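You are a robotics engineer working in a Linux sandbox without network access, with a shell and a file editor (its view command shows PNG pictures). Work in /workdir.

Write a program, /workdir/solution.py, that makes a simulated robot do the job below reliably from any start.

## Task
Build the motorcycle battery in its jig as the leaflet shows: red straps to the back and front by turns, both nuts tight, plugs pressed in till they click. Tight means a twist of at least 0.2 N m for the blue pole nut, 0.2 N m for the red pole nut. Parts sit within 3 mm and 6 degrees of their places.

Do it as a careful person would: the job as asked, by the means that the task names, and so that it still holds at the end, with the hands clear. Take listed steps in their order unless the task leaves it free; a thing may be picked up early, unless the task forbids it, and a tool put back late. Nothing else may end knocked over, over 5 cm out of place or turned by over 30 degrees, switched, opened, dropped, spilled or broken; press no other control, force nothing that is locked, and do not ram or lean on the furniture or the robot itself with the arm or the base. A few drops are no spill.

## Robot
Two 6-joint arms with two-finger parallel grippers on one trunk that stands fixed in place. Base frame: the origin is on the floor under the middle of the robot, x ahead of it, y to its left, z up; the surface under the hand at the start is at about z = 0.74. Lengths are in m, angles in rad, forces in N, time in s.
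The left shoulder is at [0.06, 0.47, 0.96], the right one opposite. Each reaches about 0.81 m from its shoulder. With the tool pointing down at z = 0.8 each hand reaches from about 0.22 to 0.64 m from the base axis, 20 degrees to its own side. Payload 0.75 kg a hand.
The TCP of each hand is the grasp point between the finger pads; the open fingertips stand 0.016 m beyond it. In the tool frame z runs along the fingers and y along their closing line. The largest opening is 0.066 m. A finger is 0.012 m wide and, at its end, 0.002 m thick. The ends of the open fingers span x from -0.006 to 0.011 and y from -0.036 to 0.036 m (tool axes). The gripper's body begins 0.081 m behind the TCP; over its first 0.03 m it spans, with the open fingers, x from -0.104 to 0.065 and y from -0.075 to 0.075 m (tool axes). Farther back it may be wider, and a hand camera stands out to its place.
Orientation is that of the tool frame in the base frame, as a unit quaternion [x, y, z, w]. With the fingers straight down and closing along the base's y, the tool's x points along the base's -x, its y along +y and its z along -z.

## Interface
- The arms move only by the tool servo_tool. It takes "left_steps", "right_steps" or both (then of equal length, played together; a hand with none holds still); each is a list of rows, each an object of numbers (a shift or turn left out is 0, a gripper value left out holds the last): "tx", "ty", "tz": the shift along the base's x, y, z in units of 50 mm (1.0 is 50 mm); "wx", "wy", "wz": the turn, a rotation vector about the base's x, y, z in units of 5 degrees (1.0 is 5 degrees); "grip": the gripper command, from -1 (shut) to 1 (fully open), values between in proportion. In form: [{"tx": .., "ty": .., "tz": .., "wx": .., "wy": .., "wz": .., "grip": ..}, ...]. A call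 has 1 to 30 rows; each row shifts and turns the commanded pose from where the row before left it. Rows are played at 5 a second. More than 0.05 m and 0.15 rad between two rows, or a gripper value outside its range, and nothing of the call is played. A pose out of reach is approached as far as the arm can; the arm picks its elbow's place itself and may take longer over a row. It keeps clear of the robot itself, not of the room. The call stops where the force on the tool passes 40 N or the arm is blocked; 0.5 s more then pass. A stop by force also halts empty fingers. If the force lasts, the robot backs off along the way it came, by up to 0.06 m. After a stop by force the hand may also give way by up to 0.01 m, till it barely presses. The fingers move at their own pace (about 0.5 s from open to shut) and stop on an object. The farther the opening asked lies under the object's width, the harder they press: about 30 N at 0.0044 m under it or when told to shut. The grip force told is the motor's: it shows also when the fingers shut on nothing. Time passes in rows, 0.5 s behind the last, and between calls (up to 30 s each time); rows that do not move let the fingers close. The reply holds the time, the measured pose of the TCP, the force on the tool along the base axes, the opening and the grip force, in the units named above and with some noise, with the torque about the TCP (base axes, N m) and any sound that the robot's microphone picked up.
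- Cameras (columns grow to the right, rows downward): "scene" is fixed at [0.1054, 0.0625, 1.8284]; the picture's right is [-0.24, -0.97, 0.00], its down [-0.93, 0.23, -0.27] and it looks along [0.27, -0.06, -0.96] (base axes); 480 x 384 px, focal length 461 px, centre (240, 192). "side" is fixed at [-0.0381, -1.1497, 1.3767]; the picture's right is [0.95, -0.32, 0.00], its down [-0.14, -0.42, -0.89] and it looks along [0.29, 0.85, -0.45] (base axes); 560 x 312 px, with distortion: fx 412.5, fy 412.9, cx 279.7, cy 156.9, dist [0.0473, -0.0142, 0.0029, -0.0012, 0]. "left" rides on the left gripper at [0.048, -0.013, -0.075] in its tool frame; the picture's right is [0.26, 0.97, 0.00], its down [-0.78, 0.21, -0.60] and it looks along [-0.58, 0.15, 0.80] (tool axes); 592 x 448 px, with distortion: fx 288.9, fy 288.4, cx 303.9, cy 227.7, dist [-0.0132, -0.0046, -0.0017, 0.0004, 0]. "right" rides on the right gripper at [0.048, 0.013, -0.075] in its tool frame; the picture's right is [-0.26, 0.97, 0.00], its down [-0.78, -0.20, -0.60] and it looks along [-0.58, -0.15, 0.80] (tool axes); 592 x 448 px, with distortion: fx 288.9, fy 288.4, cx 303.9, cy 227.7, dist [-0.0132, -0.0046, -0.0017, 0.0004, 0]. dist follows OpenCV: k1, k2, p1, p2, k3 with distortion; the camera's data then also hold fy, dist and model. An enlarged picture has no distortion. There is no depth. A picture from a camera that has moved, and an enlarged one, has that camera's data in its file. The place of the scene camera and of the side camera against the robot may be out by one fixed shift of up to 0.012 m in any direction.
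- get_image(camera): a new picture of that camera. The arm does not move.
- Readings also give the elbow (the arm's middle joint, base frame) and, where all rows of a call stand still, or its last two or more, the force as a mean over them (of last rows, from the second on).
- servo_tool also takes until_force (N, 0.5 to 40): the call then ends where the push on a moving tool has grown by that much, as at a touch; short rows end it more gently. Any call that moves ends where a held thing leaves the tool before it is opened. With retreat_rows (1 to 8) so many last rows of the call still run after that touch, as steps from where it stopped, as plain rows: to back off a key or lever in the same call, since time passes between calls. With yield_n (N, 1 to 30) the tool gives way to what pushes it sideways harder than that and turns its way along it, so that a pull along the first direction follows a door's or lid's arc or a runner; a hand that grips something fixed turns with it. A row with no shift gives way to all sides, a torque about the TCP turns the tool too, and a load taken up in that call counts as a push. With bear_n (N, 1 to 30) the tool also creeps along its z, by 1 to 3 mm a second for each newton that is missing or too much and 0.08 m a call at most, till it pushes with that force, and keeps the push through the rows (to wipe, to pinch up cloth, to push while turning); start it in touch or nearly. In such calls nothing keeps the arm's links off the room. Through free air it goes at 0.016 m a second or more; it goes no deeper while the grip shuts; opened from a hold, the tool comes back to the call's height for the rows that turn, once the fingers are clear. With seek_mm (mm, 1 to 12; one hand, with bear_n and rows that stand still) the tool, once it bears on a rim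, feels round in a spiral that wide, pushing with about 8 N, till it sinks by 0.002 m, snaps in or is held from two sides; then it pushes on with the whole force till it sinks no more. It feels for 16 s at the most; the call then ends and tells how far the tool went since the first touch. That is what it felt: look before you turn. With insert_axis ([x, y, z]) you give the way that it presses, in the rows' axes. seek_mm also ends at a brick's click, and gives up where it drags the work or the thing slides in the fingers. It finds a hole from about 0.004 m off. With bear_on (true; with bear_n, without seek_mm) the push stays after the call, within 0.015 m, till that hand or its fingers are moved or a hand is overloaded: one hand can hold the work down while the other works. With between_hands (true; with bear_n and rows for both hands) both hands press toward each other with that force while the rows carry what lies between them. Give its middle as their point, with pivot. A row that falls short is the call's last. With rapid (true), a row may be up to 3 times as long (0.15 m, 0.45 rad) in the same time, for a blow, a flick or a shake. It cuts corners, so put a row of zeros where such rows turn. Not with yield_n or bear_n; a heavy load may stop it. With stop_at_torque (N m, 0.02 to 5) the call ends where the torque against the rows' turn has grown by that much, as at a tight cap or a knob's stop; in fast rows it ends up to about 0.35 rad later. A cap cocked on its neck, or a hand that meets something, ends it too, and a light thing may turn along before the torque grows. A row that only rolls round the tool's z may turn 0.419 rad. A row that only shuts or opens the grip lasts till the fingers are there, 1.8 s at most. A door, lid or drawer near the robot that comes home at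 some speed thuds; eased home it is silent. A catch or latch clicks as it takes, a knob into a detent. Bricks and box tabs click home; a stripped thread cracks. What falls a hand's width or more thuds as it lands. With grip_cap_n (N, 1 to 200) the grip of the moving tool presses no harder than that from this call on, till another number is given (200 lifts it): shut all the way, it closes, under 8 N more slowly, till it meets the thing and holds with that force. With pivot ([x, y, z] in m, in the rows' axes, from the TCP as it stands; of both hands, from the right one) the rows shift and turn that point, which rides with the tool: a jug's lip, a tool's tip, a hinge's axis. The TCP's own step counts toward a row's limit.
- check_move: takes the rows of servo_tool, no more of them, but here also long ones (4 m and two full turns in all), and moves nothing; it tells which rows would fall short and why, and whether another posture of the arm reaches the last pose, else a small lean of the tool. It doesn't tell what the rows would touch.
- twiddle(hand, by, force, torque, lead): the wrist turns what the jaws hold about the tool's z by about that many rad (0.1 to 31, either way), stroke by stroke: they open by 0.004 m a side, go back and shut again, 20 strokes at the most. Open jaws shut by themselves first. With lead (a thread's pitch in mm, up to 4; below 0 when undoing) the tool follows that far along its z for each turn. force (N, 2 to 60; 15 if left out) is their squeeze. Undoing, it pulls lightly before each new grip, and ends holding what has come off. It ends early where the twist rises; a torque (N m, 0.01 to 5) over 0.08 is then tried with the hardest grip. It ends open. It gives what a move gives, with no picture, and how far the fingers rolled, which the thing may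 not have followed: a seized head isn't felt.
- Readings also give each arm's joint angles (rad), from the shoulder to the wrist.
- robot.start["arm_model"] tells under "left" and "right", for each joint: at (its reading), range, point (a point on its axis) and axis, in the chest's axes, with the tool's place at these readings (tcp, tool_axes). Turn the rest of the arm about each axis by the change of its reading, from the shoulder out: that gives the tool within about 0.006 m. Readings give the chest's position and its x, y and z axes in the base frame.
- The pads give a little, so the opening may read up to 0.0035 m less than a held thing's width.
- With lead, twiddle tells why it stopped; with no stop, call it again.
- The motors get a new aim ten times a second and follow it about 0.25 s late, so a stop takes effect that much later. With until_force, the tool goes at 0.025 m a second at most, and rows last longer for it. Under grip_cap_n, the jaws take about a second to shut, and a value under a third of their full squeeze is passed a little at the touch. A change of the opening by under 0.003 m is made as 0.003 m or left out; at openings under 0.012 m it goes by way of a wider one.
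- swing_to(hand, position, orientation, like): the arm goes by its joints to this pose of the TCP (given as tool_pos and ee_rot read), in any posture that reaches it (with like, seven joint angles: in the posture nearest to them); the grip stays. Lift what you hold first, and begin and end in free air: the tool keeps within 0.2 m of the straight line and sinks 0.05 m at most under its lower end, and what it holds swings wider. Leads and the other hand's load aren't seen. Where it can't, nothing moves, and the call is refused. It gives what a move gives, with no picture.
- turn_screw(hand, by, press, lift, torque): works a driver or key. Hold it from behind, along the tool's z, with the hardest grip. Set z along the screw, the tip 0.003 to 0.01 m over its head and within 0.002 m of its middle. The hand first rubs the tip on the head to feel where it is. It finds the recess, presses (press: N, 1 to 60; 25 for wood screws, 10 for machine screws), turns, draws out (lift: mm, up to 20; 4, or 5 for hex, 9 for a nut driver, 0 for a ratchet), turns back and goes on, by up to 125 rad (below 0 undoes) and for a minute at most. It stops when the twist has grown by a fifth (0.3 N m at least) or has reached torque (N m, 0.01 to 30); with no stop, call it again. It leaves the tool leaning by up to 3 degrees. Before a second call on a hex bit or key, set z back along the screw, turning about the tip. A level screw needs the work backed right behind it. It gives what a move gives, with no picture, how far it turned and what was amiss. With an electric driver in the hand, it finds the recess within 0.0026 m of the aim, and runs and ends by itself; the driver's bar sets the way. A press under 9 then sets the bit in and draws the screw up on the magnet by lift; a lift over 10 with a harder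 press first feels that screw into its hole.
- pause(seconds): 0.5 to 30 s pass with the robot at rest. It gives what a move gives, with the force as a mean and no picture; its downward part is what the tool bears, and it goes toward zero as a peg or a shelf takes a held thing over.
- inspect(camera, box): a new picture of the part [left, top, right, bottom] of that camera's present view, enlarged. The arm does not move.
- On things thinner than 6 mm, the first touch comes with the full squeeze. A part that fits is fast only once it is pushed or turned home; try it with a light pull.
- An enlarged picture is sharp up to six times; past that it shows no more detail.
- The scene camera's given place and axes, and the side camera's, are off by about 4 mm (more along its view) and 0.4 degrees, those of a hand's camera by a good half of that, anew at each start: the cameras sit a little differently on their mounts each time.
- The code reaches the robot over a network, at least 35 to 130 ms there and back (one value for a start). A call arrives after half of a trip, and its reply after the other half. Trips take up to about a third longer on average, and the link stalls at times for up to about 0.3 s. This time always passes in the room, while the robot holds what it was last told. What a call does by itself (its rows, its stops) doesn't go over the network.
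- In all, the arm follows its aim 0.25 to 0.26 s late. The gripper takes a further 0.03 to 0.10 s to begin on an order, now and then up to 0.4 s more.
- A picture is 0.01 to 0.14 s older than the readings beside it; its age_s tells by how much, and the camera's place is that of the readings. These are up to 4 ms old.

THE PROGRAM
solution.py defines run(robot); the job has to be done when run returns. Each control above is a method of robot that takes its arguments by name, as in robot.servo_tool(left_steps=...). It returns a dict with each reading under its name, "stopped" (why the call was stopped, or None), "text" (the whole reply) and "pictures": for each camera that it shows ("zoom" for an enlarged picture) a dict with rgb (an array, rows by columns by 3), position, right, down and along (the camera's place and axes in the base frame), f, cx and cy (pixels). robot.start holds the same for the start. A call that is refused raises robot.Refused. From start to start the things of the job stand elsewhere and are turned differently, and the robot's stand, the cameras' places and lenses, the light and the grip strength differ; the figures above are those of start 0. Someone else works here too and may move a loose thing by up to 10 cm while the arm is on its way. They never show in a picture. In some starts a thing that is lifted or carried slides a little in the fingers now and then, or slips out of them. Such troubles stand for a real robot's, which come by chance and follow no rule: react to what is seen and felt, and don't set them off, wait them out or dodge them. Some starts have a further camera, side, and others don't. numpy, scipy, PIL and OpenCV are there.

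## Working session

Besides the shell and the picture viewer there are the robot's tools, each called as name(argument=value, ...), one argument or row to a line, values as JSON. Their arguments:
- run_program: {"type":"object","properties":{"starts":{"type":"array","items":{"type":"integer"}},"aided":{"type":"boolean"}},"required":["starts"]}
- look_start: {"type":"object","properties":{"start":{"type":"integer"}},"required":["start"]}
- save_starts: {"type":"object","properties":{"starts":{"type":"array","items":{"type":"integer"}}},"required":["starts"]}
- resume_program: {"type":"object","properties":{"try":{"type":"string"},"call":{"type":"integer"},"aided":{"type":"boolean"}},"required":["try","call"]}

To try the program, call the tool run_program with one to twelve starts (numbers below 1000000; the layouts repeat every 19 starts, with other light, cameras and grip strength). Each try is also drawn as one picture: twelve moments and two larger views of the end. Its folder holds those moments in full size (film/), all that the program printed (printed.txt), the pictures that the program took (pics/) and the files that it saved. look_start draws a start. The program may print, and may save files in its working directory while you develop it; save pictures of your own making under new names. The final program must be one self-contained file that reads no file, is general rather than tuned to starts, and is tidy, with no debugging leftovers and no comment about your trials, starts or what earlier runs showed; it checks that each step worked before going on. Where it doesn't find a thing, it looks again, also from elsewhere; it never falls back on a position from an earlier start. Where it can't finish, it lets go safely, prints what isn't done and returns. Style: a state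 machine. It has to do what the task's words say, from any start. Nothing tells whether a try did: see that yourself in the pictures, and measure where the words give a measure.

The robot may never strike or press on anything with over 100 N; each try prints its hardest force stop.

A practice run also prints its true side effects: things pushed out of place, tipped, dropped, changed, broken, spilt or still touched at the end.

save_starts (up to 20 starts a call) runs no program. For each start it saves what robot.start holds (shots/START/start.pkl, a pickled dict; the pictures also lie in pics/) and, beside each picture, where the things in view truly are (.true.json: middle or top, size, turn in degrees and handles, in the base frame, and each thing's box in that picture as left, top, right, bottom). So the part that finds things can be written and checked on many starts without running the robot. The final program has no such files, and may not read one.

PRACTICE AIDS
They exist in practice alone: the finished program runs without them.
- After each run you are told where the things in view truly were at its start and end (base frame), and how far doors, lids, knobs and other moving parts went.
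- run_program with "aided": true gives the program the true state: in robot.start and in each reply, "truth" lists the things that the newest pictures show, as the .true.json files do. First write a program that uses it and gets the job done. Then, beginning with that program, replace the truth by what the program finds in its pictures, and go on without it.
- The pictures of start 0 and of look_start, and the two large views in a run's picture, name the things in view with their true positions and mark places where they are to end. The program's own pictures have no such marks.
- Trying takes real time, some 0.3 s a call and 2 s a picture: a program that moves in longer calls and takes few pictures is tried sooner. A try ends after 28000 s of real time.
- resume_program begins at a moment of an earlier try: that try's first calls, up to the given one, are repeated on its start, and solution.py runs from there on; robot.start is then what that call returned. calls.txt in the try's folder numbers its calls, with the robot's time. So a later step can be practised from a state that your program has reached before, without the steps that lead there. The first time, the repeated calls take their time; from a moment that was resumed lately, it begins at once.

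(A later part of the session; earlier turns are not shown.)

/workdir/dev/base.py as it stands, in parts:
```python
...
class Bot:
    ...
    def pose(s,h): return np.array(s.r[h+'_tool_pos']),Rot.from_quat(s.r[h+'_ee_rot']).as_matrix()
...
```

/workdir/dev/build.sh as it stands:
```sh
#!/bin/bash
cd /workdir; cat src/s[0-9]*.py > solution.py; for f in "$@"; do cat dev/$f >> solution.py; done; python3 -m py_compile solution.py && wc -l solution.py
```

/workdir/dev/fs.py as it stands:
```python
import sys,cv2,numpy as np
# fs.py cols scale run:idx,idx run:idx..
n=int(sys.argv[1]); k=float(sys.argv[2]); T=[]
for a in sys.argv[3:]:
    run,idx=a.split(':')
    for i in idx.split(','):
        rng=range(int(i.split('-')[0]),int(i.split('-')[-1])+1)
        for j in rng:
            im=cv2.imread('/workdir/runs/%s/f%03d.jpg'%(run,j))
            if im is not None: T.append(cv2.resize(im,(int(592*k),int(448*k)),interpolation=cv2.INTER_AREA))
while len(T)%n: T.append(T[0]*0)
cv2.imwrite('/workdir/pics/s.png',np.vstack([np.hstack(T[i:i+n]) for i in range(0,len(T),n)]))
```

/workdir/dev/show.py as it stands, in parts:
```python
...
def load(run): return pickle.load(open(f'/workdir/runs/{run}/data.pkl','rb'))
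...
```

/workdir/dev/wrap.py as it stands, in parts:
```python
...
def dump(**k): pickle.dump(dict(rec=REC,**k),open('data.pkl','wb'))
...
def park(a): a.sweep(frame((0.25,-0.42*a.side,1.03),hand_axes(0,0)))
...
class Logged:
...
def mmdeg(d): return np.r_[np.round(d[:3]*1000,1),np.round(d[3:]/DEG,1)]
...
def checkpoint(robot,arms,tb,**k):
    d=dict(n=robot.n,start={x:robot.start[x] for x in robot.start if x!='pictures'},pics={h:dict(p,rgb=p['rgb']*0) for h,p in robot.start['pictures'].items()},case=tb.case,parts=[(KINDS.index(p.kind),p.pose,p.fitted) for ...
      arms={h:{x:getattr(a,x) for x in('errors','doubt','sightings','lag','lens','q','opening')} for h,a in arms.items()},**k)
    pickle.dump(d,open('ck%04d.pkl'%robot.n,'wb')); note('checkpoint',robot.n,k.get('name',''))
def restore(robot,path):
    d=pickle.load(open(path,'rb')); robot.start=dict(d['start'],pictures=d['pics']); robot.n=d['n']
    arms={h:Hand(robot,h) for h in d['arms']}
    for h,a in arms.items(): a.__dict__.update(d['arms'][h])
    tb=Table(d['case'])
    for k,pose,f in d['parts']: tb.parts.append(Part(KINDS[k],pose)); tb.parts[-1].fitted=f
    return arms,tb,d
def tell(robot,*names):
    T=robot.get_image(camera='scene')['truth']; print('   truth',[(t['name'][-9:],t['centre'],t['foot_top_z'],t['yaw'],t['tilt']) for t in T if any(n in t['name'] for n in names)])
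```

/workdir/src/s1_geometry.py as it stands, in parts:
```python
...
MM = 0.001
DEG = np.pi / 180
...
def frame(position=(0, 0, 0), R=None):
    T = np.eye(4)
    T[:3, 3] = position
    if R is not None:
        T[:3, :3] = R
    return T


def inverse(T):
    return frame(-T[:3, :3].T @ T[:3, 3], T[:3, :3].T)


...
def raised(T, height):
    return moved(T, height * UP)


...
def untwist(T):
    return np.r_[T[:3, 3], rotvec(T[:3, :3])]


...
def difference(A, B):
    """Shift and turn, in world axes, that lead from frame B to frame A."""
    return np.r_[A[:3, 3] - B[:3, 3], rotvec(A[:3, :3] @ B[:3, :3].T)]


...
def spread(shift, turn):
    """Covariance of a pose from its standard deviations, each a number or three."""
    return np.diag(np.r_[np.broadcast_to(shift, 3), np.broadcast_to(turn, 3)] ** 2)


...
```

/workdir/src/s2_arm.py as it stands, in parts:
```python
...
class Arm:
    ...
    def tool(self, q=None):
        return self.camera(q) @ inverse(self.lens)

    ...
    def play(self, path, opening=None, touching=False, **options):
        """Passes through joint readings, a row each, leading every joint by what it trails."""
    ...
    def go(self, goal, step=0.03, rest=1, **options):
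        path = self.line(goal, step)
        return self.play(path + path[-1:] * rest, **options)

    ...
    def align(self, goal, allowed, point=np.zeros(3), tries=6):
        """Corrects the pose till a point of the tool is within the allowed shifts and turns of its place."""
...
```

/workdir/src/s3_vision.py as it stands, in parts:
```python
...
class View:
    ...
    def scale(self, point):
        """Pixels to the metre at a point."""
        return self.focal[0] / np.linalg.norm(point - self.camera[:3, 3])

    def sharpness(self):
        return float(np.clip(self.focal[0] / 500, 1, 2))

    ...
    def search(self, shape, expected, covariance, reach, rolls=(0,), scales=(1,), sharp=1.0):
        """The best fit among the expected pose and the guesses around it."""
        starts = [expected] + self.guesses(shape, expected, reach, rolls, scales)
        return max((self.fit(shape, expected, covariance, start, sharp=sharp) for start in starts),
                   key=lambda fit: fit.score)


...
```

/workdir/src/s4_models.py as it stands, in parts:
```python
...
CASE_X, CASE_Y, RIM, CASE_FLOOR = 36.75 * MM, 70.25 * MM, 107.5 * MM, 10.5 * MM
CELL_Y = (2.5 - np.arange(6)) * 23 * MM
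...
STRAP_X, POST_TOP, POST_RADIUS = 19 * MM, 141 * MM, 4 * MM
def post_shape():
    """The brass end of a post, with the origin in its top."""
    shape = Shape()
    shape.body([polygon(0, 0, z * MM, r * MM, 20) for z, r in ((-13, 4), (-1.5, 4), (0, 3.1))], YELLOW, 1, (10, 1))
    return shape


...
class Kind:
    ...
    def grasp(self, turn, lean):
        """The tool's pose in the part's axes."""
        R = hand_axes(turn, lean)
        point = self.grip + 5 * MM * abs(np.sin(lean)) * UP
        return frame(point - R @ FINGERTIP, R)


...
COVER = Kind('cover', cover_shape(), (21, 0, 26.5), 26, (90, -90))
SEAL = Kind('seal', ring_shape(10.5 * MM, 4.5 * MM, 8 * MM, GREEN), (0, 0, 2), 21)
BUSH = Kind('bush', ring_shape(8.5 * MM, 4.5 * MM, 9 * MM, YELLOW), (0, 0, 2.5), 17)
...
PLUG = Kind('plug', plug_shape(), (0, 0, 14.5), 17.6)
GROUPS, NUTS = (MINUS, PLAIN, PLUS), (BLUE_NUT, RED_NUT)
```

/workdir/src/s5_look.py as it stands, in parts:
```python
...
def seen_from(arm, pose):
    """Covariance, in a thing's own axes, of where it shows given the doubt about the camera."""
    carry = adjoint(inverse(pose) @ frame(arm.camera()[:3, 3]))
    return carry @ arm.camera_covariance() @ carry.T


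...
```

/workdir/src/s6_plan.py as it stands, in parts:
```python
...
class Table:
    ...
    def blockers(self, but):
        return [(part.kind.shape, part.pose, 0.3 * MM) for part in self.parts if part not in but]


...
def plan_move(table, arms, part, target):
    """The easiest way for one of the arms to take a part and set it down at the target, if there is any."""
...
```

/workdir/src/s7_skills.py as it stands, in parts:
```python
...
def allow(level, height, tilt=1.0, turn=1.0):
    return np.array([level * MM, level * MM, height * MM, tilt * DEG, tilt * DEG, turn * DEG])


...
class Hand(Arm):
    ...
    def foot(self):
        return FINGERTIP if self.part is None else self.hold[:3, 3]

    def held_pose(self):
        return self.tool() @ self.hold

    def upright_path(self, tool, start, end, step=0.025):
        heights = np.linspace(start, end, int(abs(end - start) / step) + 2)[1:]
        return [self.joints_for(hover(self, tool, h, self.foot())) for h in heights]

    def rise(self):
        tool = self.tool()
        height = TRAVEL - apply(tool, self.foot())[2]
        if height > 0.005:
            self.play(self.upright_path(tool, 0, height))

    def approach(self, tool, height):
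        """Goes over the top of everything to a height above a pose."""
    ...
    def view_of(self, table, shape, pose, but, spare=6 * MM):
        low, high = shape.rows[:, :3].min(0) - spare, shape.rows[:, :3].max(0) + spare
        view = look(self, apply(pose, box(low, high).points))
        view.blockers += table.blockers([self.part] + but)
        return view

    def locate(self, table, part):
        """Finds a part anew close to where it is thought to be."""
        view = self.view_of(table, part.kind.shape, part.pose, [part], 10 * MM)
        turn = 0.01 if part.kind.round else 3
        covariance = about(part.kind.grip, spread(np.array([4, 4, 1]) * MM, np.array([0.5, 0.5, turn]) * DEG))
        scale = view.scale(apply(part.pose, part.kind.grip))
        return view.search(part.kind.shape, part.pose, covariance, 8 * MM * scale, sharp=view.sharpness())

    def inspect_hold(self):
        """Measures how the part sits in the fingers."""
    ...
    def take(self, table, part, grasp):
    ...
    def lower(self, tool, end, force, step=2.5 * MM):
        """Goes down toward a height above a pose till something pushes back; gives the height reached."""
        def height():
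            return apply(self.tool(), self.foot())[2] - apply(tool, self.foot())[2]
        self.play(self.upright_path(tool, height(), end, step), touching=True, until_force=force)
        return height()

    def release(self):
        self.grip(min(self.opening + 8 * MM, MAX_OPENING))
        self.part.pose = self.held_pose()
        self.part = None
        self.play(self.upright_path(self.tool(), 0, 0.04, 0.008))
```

View /workdir/start0/pics/000_scene.png

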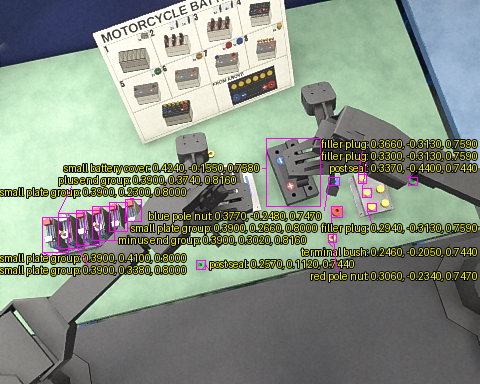

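```bash
cd /workdir; sed -n '/checkpoint 194/,$p' runs/017_start1/log.txt | cut -c1-420; python3 dev/fs.py 2 1 017_start1:25-28
```

```text
# checkpoint 194 
195 363.1 servo_tool left {'rows': 1, 'sum': [0, 0, 0, 0, 0, 0], 'g': [0.21]} | pos [0.4047, 0.0824, 0.904] q [0.808, 0.574, 0.0, 1.258, 0.098, 1.232, -0.691] F [0.5, -0.2, -0.9] T [-0.06, -0.02, -0.02] open 0.0399 gf 0.1 stop None | 
196 364.1 servo_tool left {'rows': 2, 'sum': [-1.1, 2.1, 34.6, 0.3, 0.1, -0.0], 'g': []} | pos [0.404, 0.0829, 0.9376] q [0.808, 0.543, 0.0, 1.196, 0.096, 1.326, -0.682] F [0.6, -1.1, -2.4] T [-0.07, -0.05, 0.01] open 0.0399 gf 0.0 stop None | 
197 366.3 servo_tool left {'rows': 8, 'sum': [12.2, -180.8, -3.6, -23.3, -3.9, 19.3], 'g': []} | pos [0.4163, -0.0985, 0.9457] q [0.976, 0.911, 0.0, 0.59, 0.131, 1.129, -0.175] F [-2.9, 5.2, -0.9] T [0.02, -0.03, 0.01] open 0.0399 gf 0.0 stop None | 
198 368.2 servo_tool left {'rows': 7, 'sum': [5.0, 1.0, -123.3, 2.9, 1.9, 0.6], 'g': []} | pos [0.4203, -0.0976, 0.8258] q [0.97, 1.033, 0.0, 0.735, 0.145, 0.909, -0.204] F [-0.9, 0.6, 0.3] T [0.02, 0.03, -0.02] open 0.0399 gf 0.1 stop None | 
199 inspect {'camera': 'left', 'box': [208, 0, 592, 291]}
# 025 locate 6 cover 0.79 [-1.9  0.  -1.8] [0.5 0.3 0.2]
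200 369.9 servo_tool left {'rows': 4, 'sum': [-3.7, -3.1, -23.6, 0.6, 0.6, 0.2], 'g': []} | pos [0.418, -0.0965, 0.7991] q [0.974, 1.08, 0.0, 0.728, 0.145, 0.894, -0.199] F [-2.8, 4.5, 0.5] T [0.01, 0.07, 0.0] open 0.0399 gf 0.1 stop None | 
201 371.2 servo_tool left {'rows': 4, 'sum': [1.1, -1.2, -12.2, -0.2, -0.3, -0.1], 'g': []} | pos [0.4185, -0.0977, 0.7865] q [0.974, 1.11, 0.0, 0.712, 0.145, 0.883, -0.199] F [-2.7, 4.5, 1.1] T [0.02, 0.04, 0.01] open 0.0399 gf 0.1 stop None | 
202 372.2 servo_tool left {'rows': 2, 'sum': [3.0, 2.4, -0.6, 0.1, 0.0, 0.3], 'g': []} | pos [0.4186, -0.0979, 0.7861] q [0.974, 1.112, 0.0, 0.71, 0.147, 0.881, -0.202] F [-2.7, 3.8, 1.1] T [0.04, 0.0, 0.01] open 0.0399 gf 0.0 stop None | 
203 373.1 servo_tool left {'rows': 2, 'sum': [-0.4, 1.8, -1.1, 0.4, 0.4, 0.2], 'g': []} | pos [0.4186, -0.097, 0.7839] q [0.974, 1.112, 0.0, 0.716, 0.147, 0.876, -0.202] F [-1.1, 1.0, 0.3] T [-0.08, -0.04, 0.03] open 0.0399 gf 0.1 stop None | 
204 374.1 servo_tool left {'rows': 2, 'sum': [2.2, -3.4, 14.9, -1.0, -0.7, -0.0], 'g': []} | pos [0.4192, -0.097, 0.7857] q [0.974, 1.112, 0.0, 0.709, 0.143, 0.885, -0.194] F [1.0, 0.1, -0.3] T [0.03, 0.02, -0.01] open 0.0399 gf 0.1 stop None | 
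205 375.1 servo_tool left {'rows': 1, 'sum': [0, 0, 0, 0, 0, 0], 'g': [-1.0]} | pos [0.4192, -0.0973, 0.7867] q [0.974, 1.112, 0.0, 0.709, 0.143, 0.885, -0.195] F [-2.1, 2.3, 1.2] T [-0.11, -0.02, 0.01] open 0.0254 gf 32.8 stop None | 
206 376.6 servo_tool left {'rows': 5, 'sum': [-0.3, 1.0, 42.7, -0.0, -0.2, -0.0], 'g': []} | pos [0.4174, -0.0954, 0.8156] q [0.974, 1.066, 0.0, 0.695, 0.136, 0.956, -0.18] F [0.4, -1.0, -2.4] T [-0.1, -0.07, 0.02] open 0.0254 gf 33.3 stop None | 
207 378.6 servo_tool left {'rows': 7, 'sum': [-7.2, 10.4, 146.7, -4.6, -3.3, -0.2], 'g': []} | pos [0.4167, -0.092, 0.9702] q [0.972, 0.852, 0.0, 0.625, 0.122, 1.131, -0.157] F [4.2, -6.2, -0.8] T [-0.02, 0.04, 0.04] open 0.0254 gf 32.8 stop None | 
208 383.8 servo_tool left {'rows': 23, 'sum': [13.8, 228.1, -14.6, 25.4, 28.4, 155.6], 'g': []} | pos [0.4306, 0.1355, 0.966] q [0.84, 0.826, 0.0, 0.651, -0.29, 1.983, 2.428] F [4.4, -5.4, 0.8] T [-0.01, 0.05, 0.01] open 0.0254 gf 32.5 stop None | 
209 384.9 servo_tool left {'rows': 3, 'sum': [0.5, -2.3, -25.8, -0.8, -0.3, 0.2], 'g': []} | pos [0.4309, 0.135, 0.9406] q [0.84, 0.812, 0.0, 0.759, -0.276, 1.883, 2.464] F [4.3, -5.2, -0.7] T [0.06, -0.01, 0.04] open 0.0254 gf 33.2 stop None | 
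210 inspect {'camera': 'left', 'box': [196, 0, 592, 300]}
# 026 inspect_hold 6 cover 0.70 [-0.4  0.5  0.7] [-0.1 -0.  -0. ]
# hold [-0.1  0.1 -0.3  0.2 -0.  -0.2]
211 inspect {'camera': 'left', 'box': [202, 0, 592, 295]}
# 027 do_job 6 cover 0.96 [ 1. -0. -0.] [ 0.  -0.1 -0.1]
212 387.1 servo_tool left {'rows': 6, 'sum': [-1.1, -3.6, -33.0, 0.7, 0.8, -0.4], 'g': []} | pos [0.431, 0.1326, 0.9236] q [0.841, 0.813, 0.0, 0.808, -0.267, 1.826, 2.48] F [0.6, -0.5, 0.4] T [0.06, 0.01, 0.03] open 0.0254 gf 33.9 stop None | 
213 388.1 servo_tool left {'rows': 2, 'sum': [0.6, 0.5, -2.8, 0.3, -0.1, -0.1], 'g': []} | pos [0.4312, 0.1327, 0.9207] q [0.841, 0.815, 0.0, 0.817, -0.267, 1.815, 2.484] F [1.3, -0.7, -0.4] T [0.07, 0.06, 0.03] open 0.0254 gf 33.0 stop None | 
214 389.9 servo_tool left {'until_force': 7, 'rows': 9, 'sum': [-0.5, -0.5, -23.6, 0.0, 0.3, 0.2], 'g': []} | pos [0.4313, 0.1333, 0.9104] q [0.84, 0.822, 0.0, 0.84, -0.267, 1.791, 2.485] F [-1.6, 2.0, -1.3] T [-0.08, -0.04, -0.01] open 0.0255 gf 32.6 stop stopped in row 6 (left hand): the force on the tool changed by as much as was asked; the commanded pose now lies on the row's line, as far along as the tool got | 
215 391.8 servo_tool left {'until_force': 8, 'rows': 10, 'sum': [-1.0, 0.2, -47.7, 0.6, 0.6, 0.5], 'g': []} | pos [0.4299, 0.1329, 0.9003] q [0.843, 0.834, 0.0, 0.852, -0.265, 1.777, 2.496] F [-0.8, 1.9, -2.1] T [-0.1, -0.03, -0.01] open 0.0255 gf 33.0 stop stopped in row 5 (left hand): the force on the tool changed by as much as was asked; the commanded pose now lies on the row's line, as far along as the tool got |
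216 392.7 servo_tool left {'rows': 1, 'sum': [0, 0, 0, 0, 0, 0], 'g': [0.02]} | pos [0.428, 0.1336, 0.9036] q [0.843, 0.834, 0.0, 0.841, -0.262, 1.798, 2.496] F [-3.5, 2.7, -0.5] T [-0.04, -0.05, -0.04] open 0.0335 gf 0.2 stop None | 
217 394.5 servo_tool left {'rows': 6, 'sum': [-1.7, 1.5, 51.1, -0.2, -0.2, 0.1], 'g': []} | pos [0.4258, 0.1338, 0.9432] q [0.843, 0.831, 0.0, 0.719, -0.267, 1.934, 2.464] F [-1.0, 2.1, -1.9] T [-0.06, -0.03, -0.02] open 0.0335 gf 0.1 stop None | 
218 inspect {'camera': 'left', 'box': [200, 0, 592, 296]}
# 028 locate 6 cover 0.16 [1.4 3.6 0.2] [0.  0.1 0.1]
# checkpoint 218 
```

View /workdir/pics/s.png

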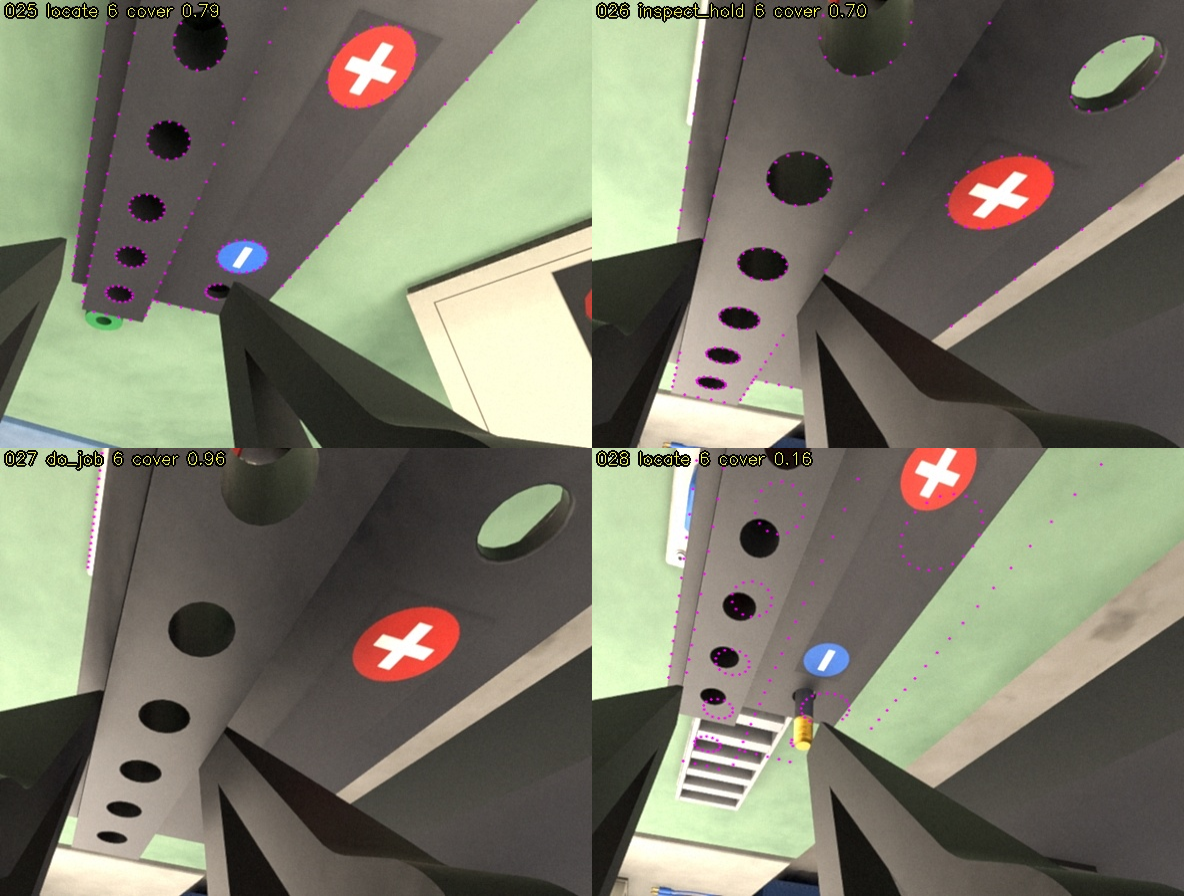

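```bash
cd /workdir; python3 dev/p1.py 0 1 5 6 7 10; cat shots/1/pics/*scene*.true.json | python3 -c "
import json,sys
J=json.load(sys.stdin); J=[v for v in J.values() if isinstance(v,list)][0]
for t in J: print({k:v for k,v in t.items() if k!='box'})" | cut -c1-250 | tail -12
```

```text
0 minu:l0(0.5) plat:l10(0.9) plat:l20(1.4) plat:l5(0.6) plat:l15(1.1) plus:l25(2.0) cove:r25(1.9) seal:l5(2.7) seal:r10(2.7) bush:r35(3.8) bush:X blue:r30(1.9) red :r10(0.2) plug:r40(3.4) plug:r35(2.6) plug:r30(2.2) plug:r25(1.7) plug:r20(1.4) plug:r15(1.0) 11s
1 minu:l0(0.5) plat:l0(0.5) plat:l0(0.5) plat:l0(0.5) plat:l0(0.5) plus:l5(0.6) cove:l25(3.0) seal:l25(3.3) seal:r30(4.0) bush:l20(2.6) bush:r30(3.4) blue:l20(0.7) red :l0(0.0) plug:l45(4.2) plug:l45(5.0) plug:r45(4.9) plug:r40(3.9) plug:r35(3.6) plug:r35(3.0) 10s
5 minu:l0(0.5) plat:l10(0.9) plat:l20(1.4) plat:l5(0.6) plat:l15(1.1) plus:l25(2.0) cove:r30(1.6) seal:l10(2.8) seal:r30(3.8) bush:l0(2.0) bush:l15(2.6) blue:r30(1.9) red :r10(0.2) plug:r40(3.4) plug:r35(2.6) plug:r30(2.2) plug:r25(1.7) plug:r20(1.4) plug:r15(1.0) 16s
6 minu:l0(0.5) plat:l0(0.5) plat:l10(0.9) plat:l0(0.5) plat:l5(0.6) plus:l15(1.0) cove:r35(3.2) seal:l30(5.1) seal:r20(3.1) bush:l15(2.5) bush:r20(2.8) blue:l10(0.2) red :r20(0.7) plug:r45(5.1) plug:r40(3.9) plug:r40(3.3) plug:r35(2.5) plug:r25(2.3) plug:r25(1.7) 10s
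7 minu:l0(0.5) plat:l0(0.5) plat:l0(0.5) plat:l0(0.5) plat:l0(0.5) plus:l5(0.6) cove:X seal:l5(2.7) seal:l5(2.5) bush:l0(2.0) bush:r30(3.4) blue:l5(0.1) red :r30(1.6) plug:l45(4.2) plug:l45(5.0) plug:r45(4.9) plug:r40(3.9) plug:r35(3.6) plug:r35(3.0) 14s
10 minu:l0(0.5) plat:l0(0.5) plat:l0(0.5) plat:l0(0.5) plat:l0(0.5) plus:l5(0.6) cove:X seal:l5(2.7) seal:l5(2.5) bush:l5(2.1) bush:r30(3.4) blue:l5(0.1) red :r30(1.6) plug:l45(4.2) plug:l45(5.0) plug:r45(4.9) plug:r40(3.9) plug:r35(3.6) plug:r35(3.0) 13s
{'name': 'small plate group', 'centre': [0.39, 0.366, 0.8], 'size': [0.018, 0.066, 0.108], 'yaw': -90.0, 'tilt': 0, 'foot_top_z': [0.746, 0.854]}
{'name': 'plus end group', 'centre': [0.39, 0.474, 0.816], 'size': [0.018, 0.066, 0.141], 'yaw': 90.0, 'tilt': 0, 'foot_top_z': [0.746, 0.887]}
{'name': 'small battery cover', 'centre': [0.44, -0.093, 0.758], 'size': [0.148, 0.081, 0.036], 'yaw': 110.0, 'tilt': 0, 'foot_top_z': [0.74, 0.776]}
{'name': 'post seal', 'centre': [0.463, -0.219, 0.744], 'size': [0.021, 0.021, 0.008], 'yaw': -83.0, 'tilt': 0, 'foot_top_z': [0.74, 0.748]}
{'name': 'terminal bush', 'centre': [0.35, -0.344, 0.744], 'size': [0.017, 0.017, 0.009], 'yaw': 19.0, 'tilt': 0, 'foot_top_z': [0.74, 0.749]}
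{'name': 'post seal', 'centre': [0.238, -0.145, 0.744], 'size': [0.021, 0.021, 0.008], 'yaw': -172.0, 'tilt': 0, 'foot_top_z': [0.74, 0.748]}
{'name': 'terminal bush', 'centre': [0.31, 0.114, 0.744], 'size': [0.017, 0.017, 0.009], 'yaw': -156.0, 'tilt': 0, 'foot_top_z': [0.74, 0.749]}
{'name': 'blue pole nut', 'centre': [0.338, -0.092, 0.747], 'size': [0.025, 0.025, 0.015], 'yaw': -84.0, 'tilt': 0, 'foot_top_z': [0.74, 0.755]}
{'name': 'red pole nut', 'centre': [0.24, -0.031, 0.747], 'size': [0.025, 0.025, 0.015], 'yaw': -63.0, 'tilt': 0, 'foot_top_z': [0.74, 0.755]}
{'name': 'filler plug', 'centre': [0.294, -0.213, 0.759], 'size': [0.018, 0.018, 0.024], 'yaw': -90.0, 'tilt': 0, 'foot_top_z': [0.747, 0.771]}
{'name': 'filler plug', 'centre': [0.33, -0.213, 0.759], 'size': [0.018, 0.018, 0.024], 'yaw': -90.0, 'tilt': 0, 'foot_top_z': [0.747, 0.771]}
{'name': 'filler plug', 'centre': [0.366, -0.213, 0.759], 'size': [0.018, 0.018, 0.024], 'yaw': -90.0, 'tilt': 0, 'foot_top_z': [0.747, 0.771]}
```

```bash
cd /workdir; cat > dev/x7.py <<'EOF'
SEAT=0.101
JOBS=[]
for K,z in(((SEAL,SEAL),.125),((BUSH,BUSH),.133)): JOBS+=[(k,frame((-STRAP_X,y,z)),.1515-z) for k,y in zip(K,CELL_Y[[0,5]])]
def fetch(robot,arms,tb,j,k,seat,entry,only=None):
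    case=tb.case; target=case@seat; TAG[0]='%d %s'%(j,k.name)
    m,p=min([(plan_move(tb,only or list(arms.values()),p,target),p) for p in tb.parts if p.kind is k and not p.fitted],key=lambda x:x[0].cost); L=m.arm; target=m.target
    print(TAG[0],L.name,'lean',round(np.arccos(-m.grasp[2,2])/DEG),'cost',round(m.cost,1))
    for a in arms.values():
        if a is not L and abs(a.tool()[1,3]+.42*a.side)>.03: a.park()
    if not L.take(tb,p,m.grasp): print('not found'); return None
    print('   open',L.opening)
    L.play(L.upright_path(L.tool(),0,0.04,0.01)); L.rise()
    L.approach(target@inverse(L.hold),entry+0.02); s=L.inspect_hold(); print('   hold',round(s,2),mmdeg(untwist(m.grasp@L.hold)))
    if k is PLUG: pose=[q for q in tb.parts if q.kind is COVER][0].pose; shape=COVER.shape; cov=seen_from(L,pose)+spread((.001,.001,.0005),(.003,.003,.01))
    else: pose=case@frame((seat[0,3],seat[1,3],CASE_FLOOR+POST_TOP)); shape=post_shape(); cov=spread((.002,.002,.0007),.001)
    v=L.view_of(tb,shape,pose,[q for q in tb.parts if q.kind in GROUPS and k.round or q.kind is COVER and k is PLUG]); v.blockers.append((k.shape,L.held_pose(),0.0005))
    f=v.search(shape,pose,cov,4*MM*v.scale(pose[:3,3]),sharp=v.sharpness()); print('   target',round(f.score,2),mmdeg(difference(f.pose,pose)))
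    tgt=f.pose@inverse(pose)@target if f.score>0.4 else target
    return L,p,m,tgt
def do_job(robot,arms,tb,j,k,seat,entry):
    L,p,m,tgt=fetch(robot,arms,tb,j,k,seat,entry); tool=tgt@inverse(L.hold)
    for t in range(4):
        L.go(raised(tool,entry+.005),0.005); ok=L.align(raised(tool,entry+.005),allow(.6,3,1.5,3),L.foot(),4); d0=mmdeg(difference(L.held_pose(),tgt))
        h=L.lower(tool,max(entry-0.016,-0.01),6); print('   aligned',d0,'->',mmdeg(difference(L.held_pose(),tgt)),bool(L.reply['stopped']))
        if h<entry-0.004: break
    else: return None
    h=L.lower(tool,-0.012,8,4*MM); print('   seated',mmdeg(difference(L.held_pose(),tgt)),L.force,bool(L.reply['stopped']))
    p.fitted=True
    L.release(); f=L.locate(tb,p); p.pose=f.pose; print('   seen',round(f.score,2),mmdeg(difference(f.pose,tb.case@seat@frame(R=tgt[:3,:3]))))
    return L,p,m
def run(robot):
    robot=Logged(robot); arms,tb,d=restore(robot,'/workdir/runs/017_start1/ck0218.pkl')
    cover=[q for q in tb.parts if q.kind is COVER][0]; cover.pose=tb.case@frame((0,0,SEAT))
    f=arms['left'].locate(tb,cover); print('cover',f.score,mmdeg(difference(f.pose,cover.pose))); cover.pose=f.pose
    try:
      for j,job in enumerate(JOBS):
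        if not do_job(robot,arms,tb,j,*job): break
        tell(robot,job[0].name)
        checkpoint(robot,arms,tb,job=j)
    finally: dump()
EOF
dev/build.sh wrap.py x7.py
```

```text
1183 solution.py
```

resume_program(
  try="017_start1",
  call=218,
  aided=true,
)

```text
start 1: the program crashed; ended at 533 s after 96 calls; force stops 0; side effects: none; picture: runs/018_start1/film.png
truly, at the start (base frame, m): minus end group middle [0.39, 0.402, 0.816], turned -90.0 degrees; small plate group middle [0.39, 0.51, 0.8], turned -90.0 degrees; small plate group middle [0.39, 0.33, 0.8], turned -90.0 degrees; small plate group middle [0.39, 0.438, 0.8], turned -90.0 degrees; small plate group middle [0.39, 0.366, 0.8], turned -90.0 degrees; plus end group middle [0.39, 0.474, 0.816], turned 90.0 degrees; small battery cover middle [0.44, -0.093, 0.758], turned 110.0 degrees; post seal middle [0.463, -0.219, 0.744], turned -83.0 degrees; terminal bush middle [0.35, -0.344, 0.744], turned 19.0 degrees; post seal middle [0.238, -0.145, 0.744], turned -172.0 degrees; terminal bush middle [0.31, 0.114, 0.744], turned -156.0 degrees; blue pole nut middle [0.338, -0.092, 0.747], turned -84.0 degrees; red pole nut middle [0.24, -0.031, 0.747], turned -63.0 degrees; filler plug middle [0.294, -0.213, 0.759], turned -90.0 degrees; filler plug middle [0.33, -0.213, 0.759], turned -90.0 degrees; filler plug middle [0.366, -0.213, 0.759], turned -90.0 degrees
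truly, at the end (base frame, m): minus end group middle [0.411, 0.196, 0.822], turned -90.0 degrees; small plate group middle [0.411, 0.15, 0.806], turned -90.0 degrees; small plate group middle [0.411, 0.104, 0.806], turned -90.0 degrees; small plate group middle [0.41, 0.173, 0.806], turned 89.0 degrees; small plate group middle [0.411, 0.128, 0.806], turned 90.0 degrees; plus end group middle [0.41, 0.081, 0.822], turned 90.0 degrees; small battery cover middle [0.411, 0.139, 0.86], turned -90.0 degrees; post seal middle [0.39, 0.082, 0.87], turned -144.0 degrees; terminal bush middle [0.35, -0.344, 0.744], turned 19.0 degrees; post seal middle [0.234, -0.235, 0.744], turned -160.0 degrees; terminal bush middle [0.392, 0.197, 0.87], turned -44.0 degrees; blue pole nut middle [0.338, -0.092, 0.747], turned -84.0 degrees; red pole nut middle [0.24, -0.031, 0.747], turned -63.0 degrees; filler plug middle [0.294, -0.213, 0.759], turned -90.0 degrees; filler plug middle [0.33, -0.213, 0.759], turned -90.0 degrees; filler plug middle [0.366, -0.213, 0.759], turned -90.0 degrees
cover 0.8149187082860065 [-0.3  0.8 -0.4 -0.1 -0.3 -0.2]
0 seal left lean 20 cost 3.0
   open 0.0
   hold 0.0 [-0.5 -1.2 -8.1  0.1  0.1 -0.1]
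   target 0.71 [ 0.4  0.6  0.1  0.  -0.  -0. ]
   aligned [-0.2 -0.2 30.1  0.1  0.1  0.2] -> [ 0.7  0.3 17.   0.1 -0.4  0.2] True
   seated [-0.9  2.5 17.3  0.4  0.4  0.3] [-0.9  0.1 -0.8] True
   seen 0.15 [-7.5 10.4 19.1  0.9  1.   0.3]
   truth [('post seal', [0.463, -0.219, 0.744], [0.74, 0.748], -83.0, 0), ('post seal', [0.234, -0.235, 0.744], [0.74, 0.748], -160.0, 0)]
1 seal right lean 25 cost 3.8
   open 0.0151
   hold 0.21 [-0.2 -0.1 -0.6  0.1  0.  -0.1]
   target 0.82 [ 0.4  0.2  0.1 -0.  -0.   0. ]
   aligned [ 1.1 -0.2 32.5  0.3 -0.2  0.3] -> [-1.8 -0.4 25.4 -0.2  0.1  0.1] True
   aligned [-0.2  0.3 32.7 -0.6  0.3 -0.5] -> [ 0.   2.4 14.8  0.4 -0.1 -0.2] True
   seated [ 0.1  2.3 12.8  0.6 -0.3 -0.1] [0.3 0.4 1.7] True
   seen 0.3 [-5.5 -4.8 12.4  0.5 -0.1 -0.1]
   truth [('post seal', [0.39, 0.082, 0.87], [0.866, 0.874], -144.0, 0), ('post seal', [0.234, -0.235, 0.744], [0.74, 0.748], -160.0, 0)]
2 bush left lean 20 cost 4.3
   open 0.0151
   hold 0.99 [ 0.2  0.7  0.3 -0.2 -0.2  0.1]
   target 0.65 [-0.2  0.7  0.1  0.   0.   0. ]
   aligned [ 0.   0.5 22.4 -0.1  0.1  0.1] -> [ 0.1 -0.6  2.4  0.1 -0.2 -0.3] False
   seated [-0.6  0.2 -7.1  0.1  0.1 -0.1] [-1.   1.6 -0.3] True
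   seen 0.85 [ 0.  -0.  -6.1  0.4  0.6  0.1]
   truth [('inal bush', [0.35, -0.344, 0.744], [0.74, 0.749], 19.0, 0), ('inal bush', [0.392, 0.197, 0.87], [0.866, 0.875], -44.0, 0)]
Traceback (most recent call last):
  File "solution.py", line 1180, in run
    if not do_job(robot,arms,tb,j,*job): break
           ~~~~~~^^^^^^^^^^^^^^^^^^^^^^
  File "solution.py", line 1164, in do_job
    L,p,m,tgt=fetch(robot,arms,tb,j,k,seat,entry); tool=tgt@inverse(L.hold)
              ~~~~~^^^^^^^^^^^^^^^^^^^^^^^^^^^^^^
  File "solution.py", line 1150, in fetch
    print(TAG[0],L.name,'lean',round(np.arccos(-m.grasp[2,2])/DEG),'cost',round(m.cost,1))
                 ^^^^^^
AttributeError: 'NoneType' object has no attribute 'name'
```

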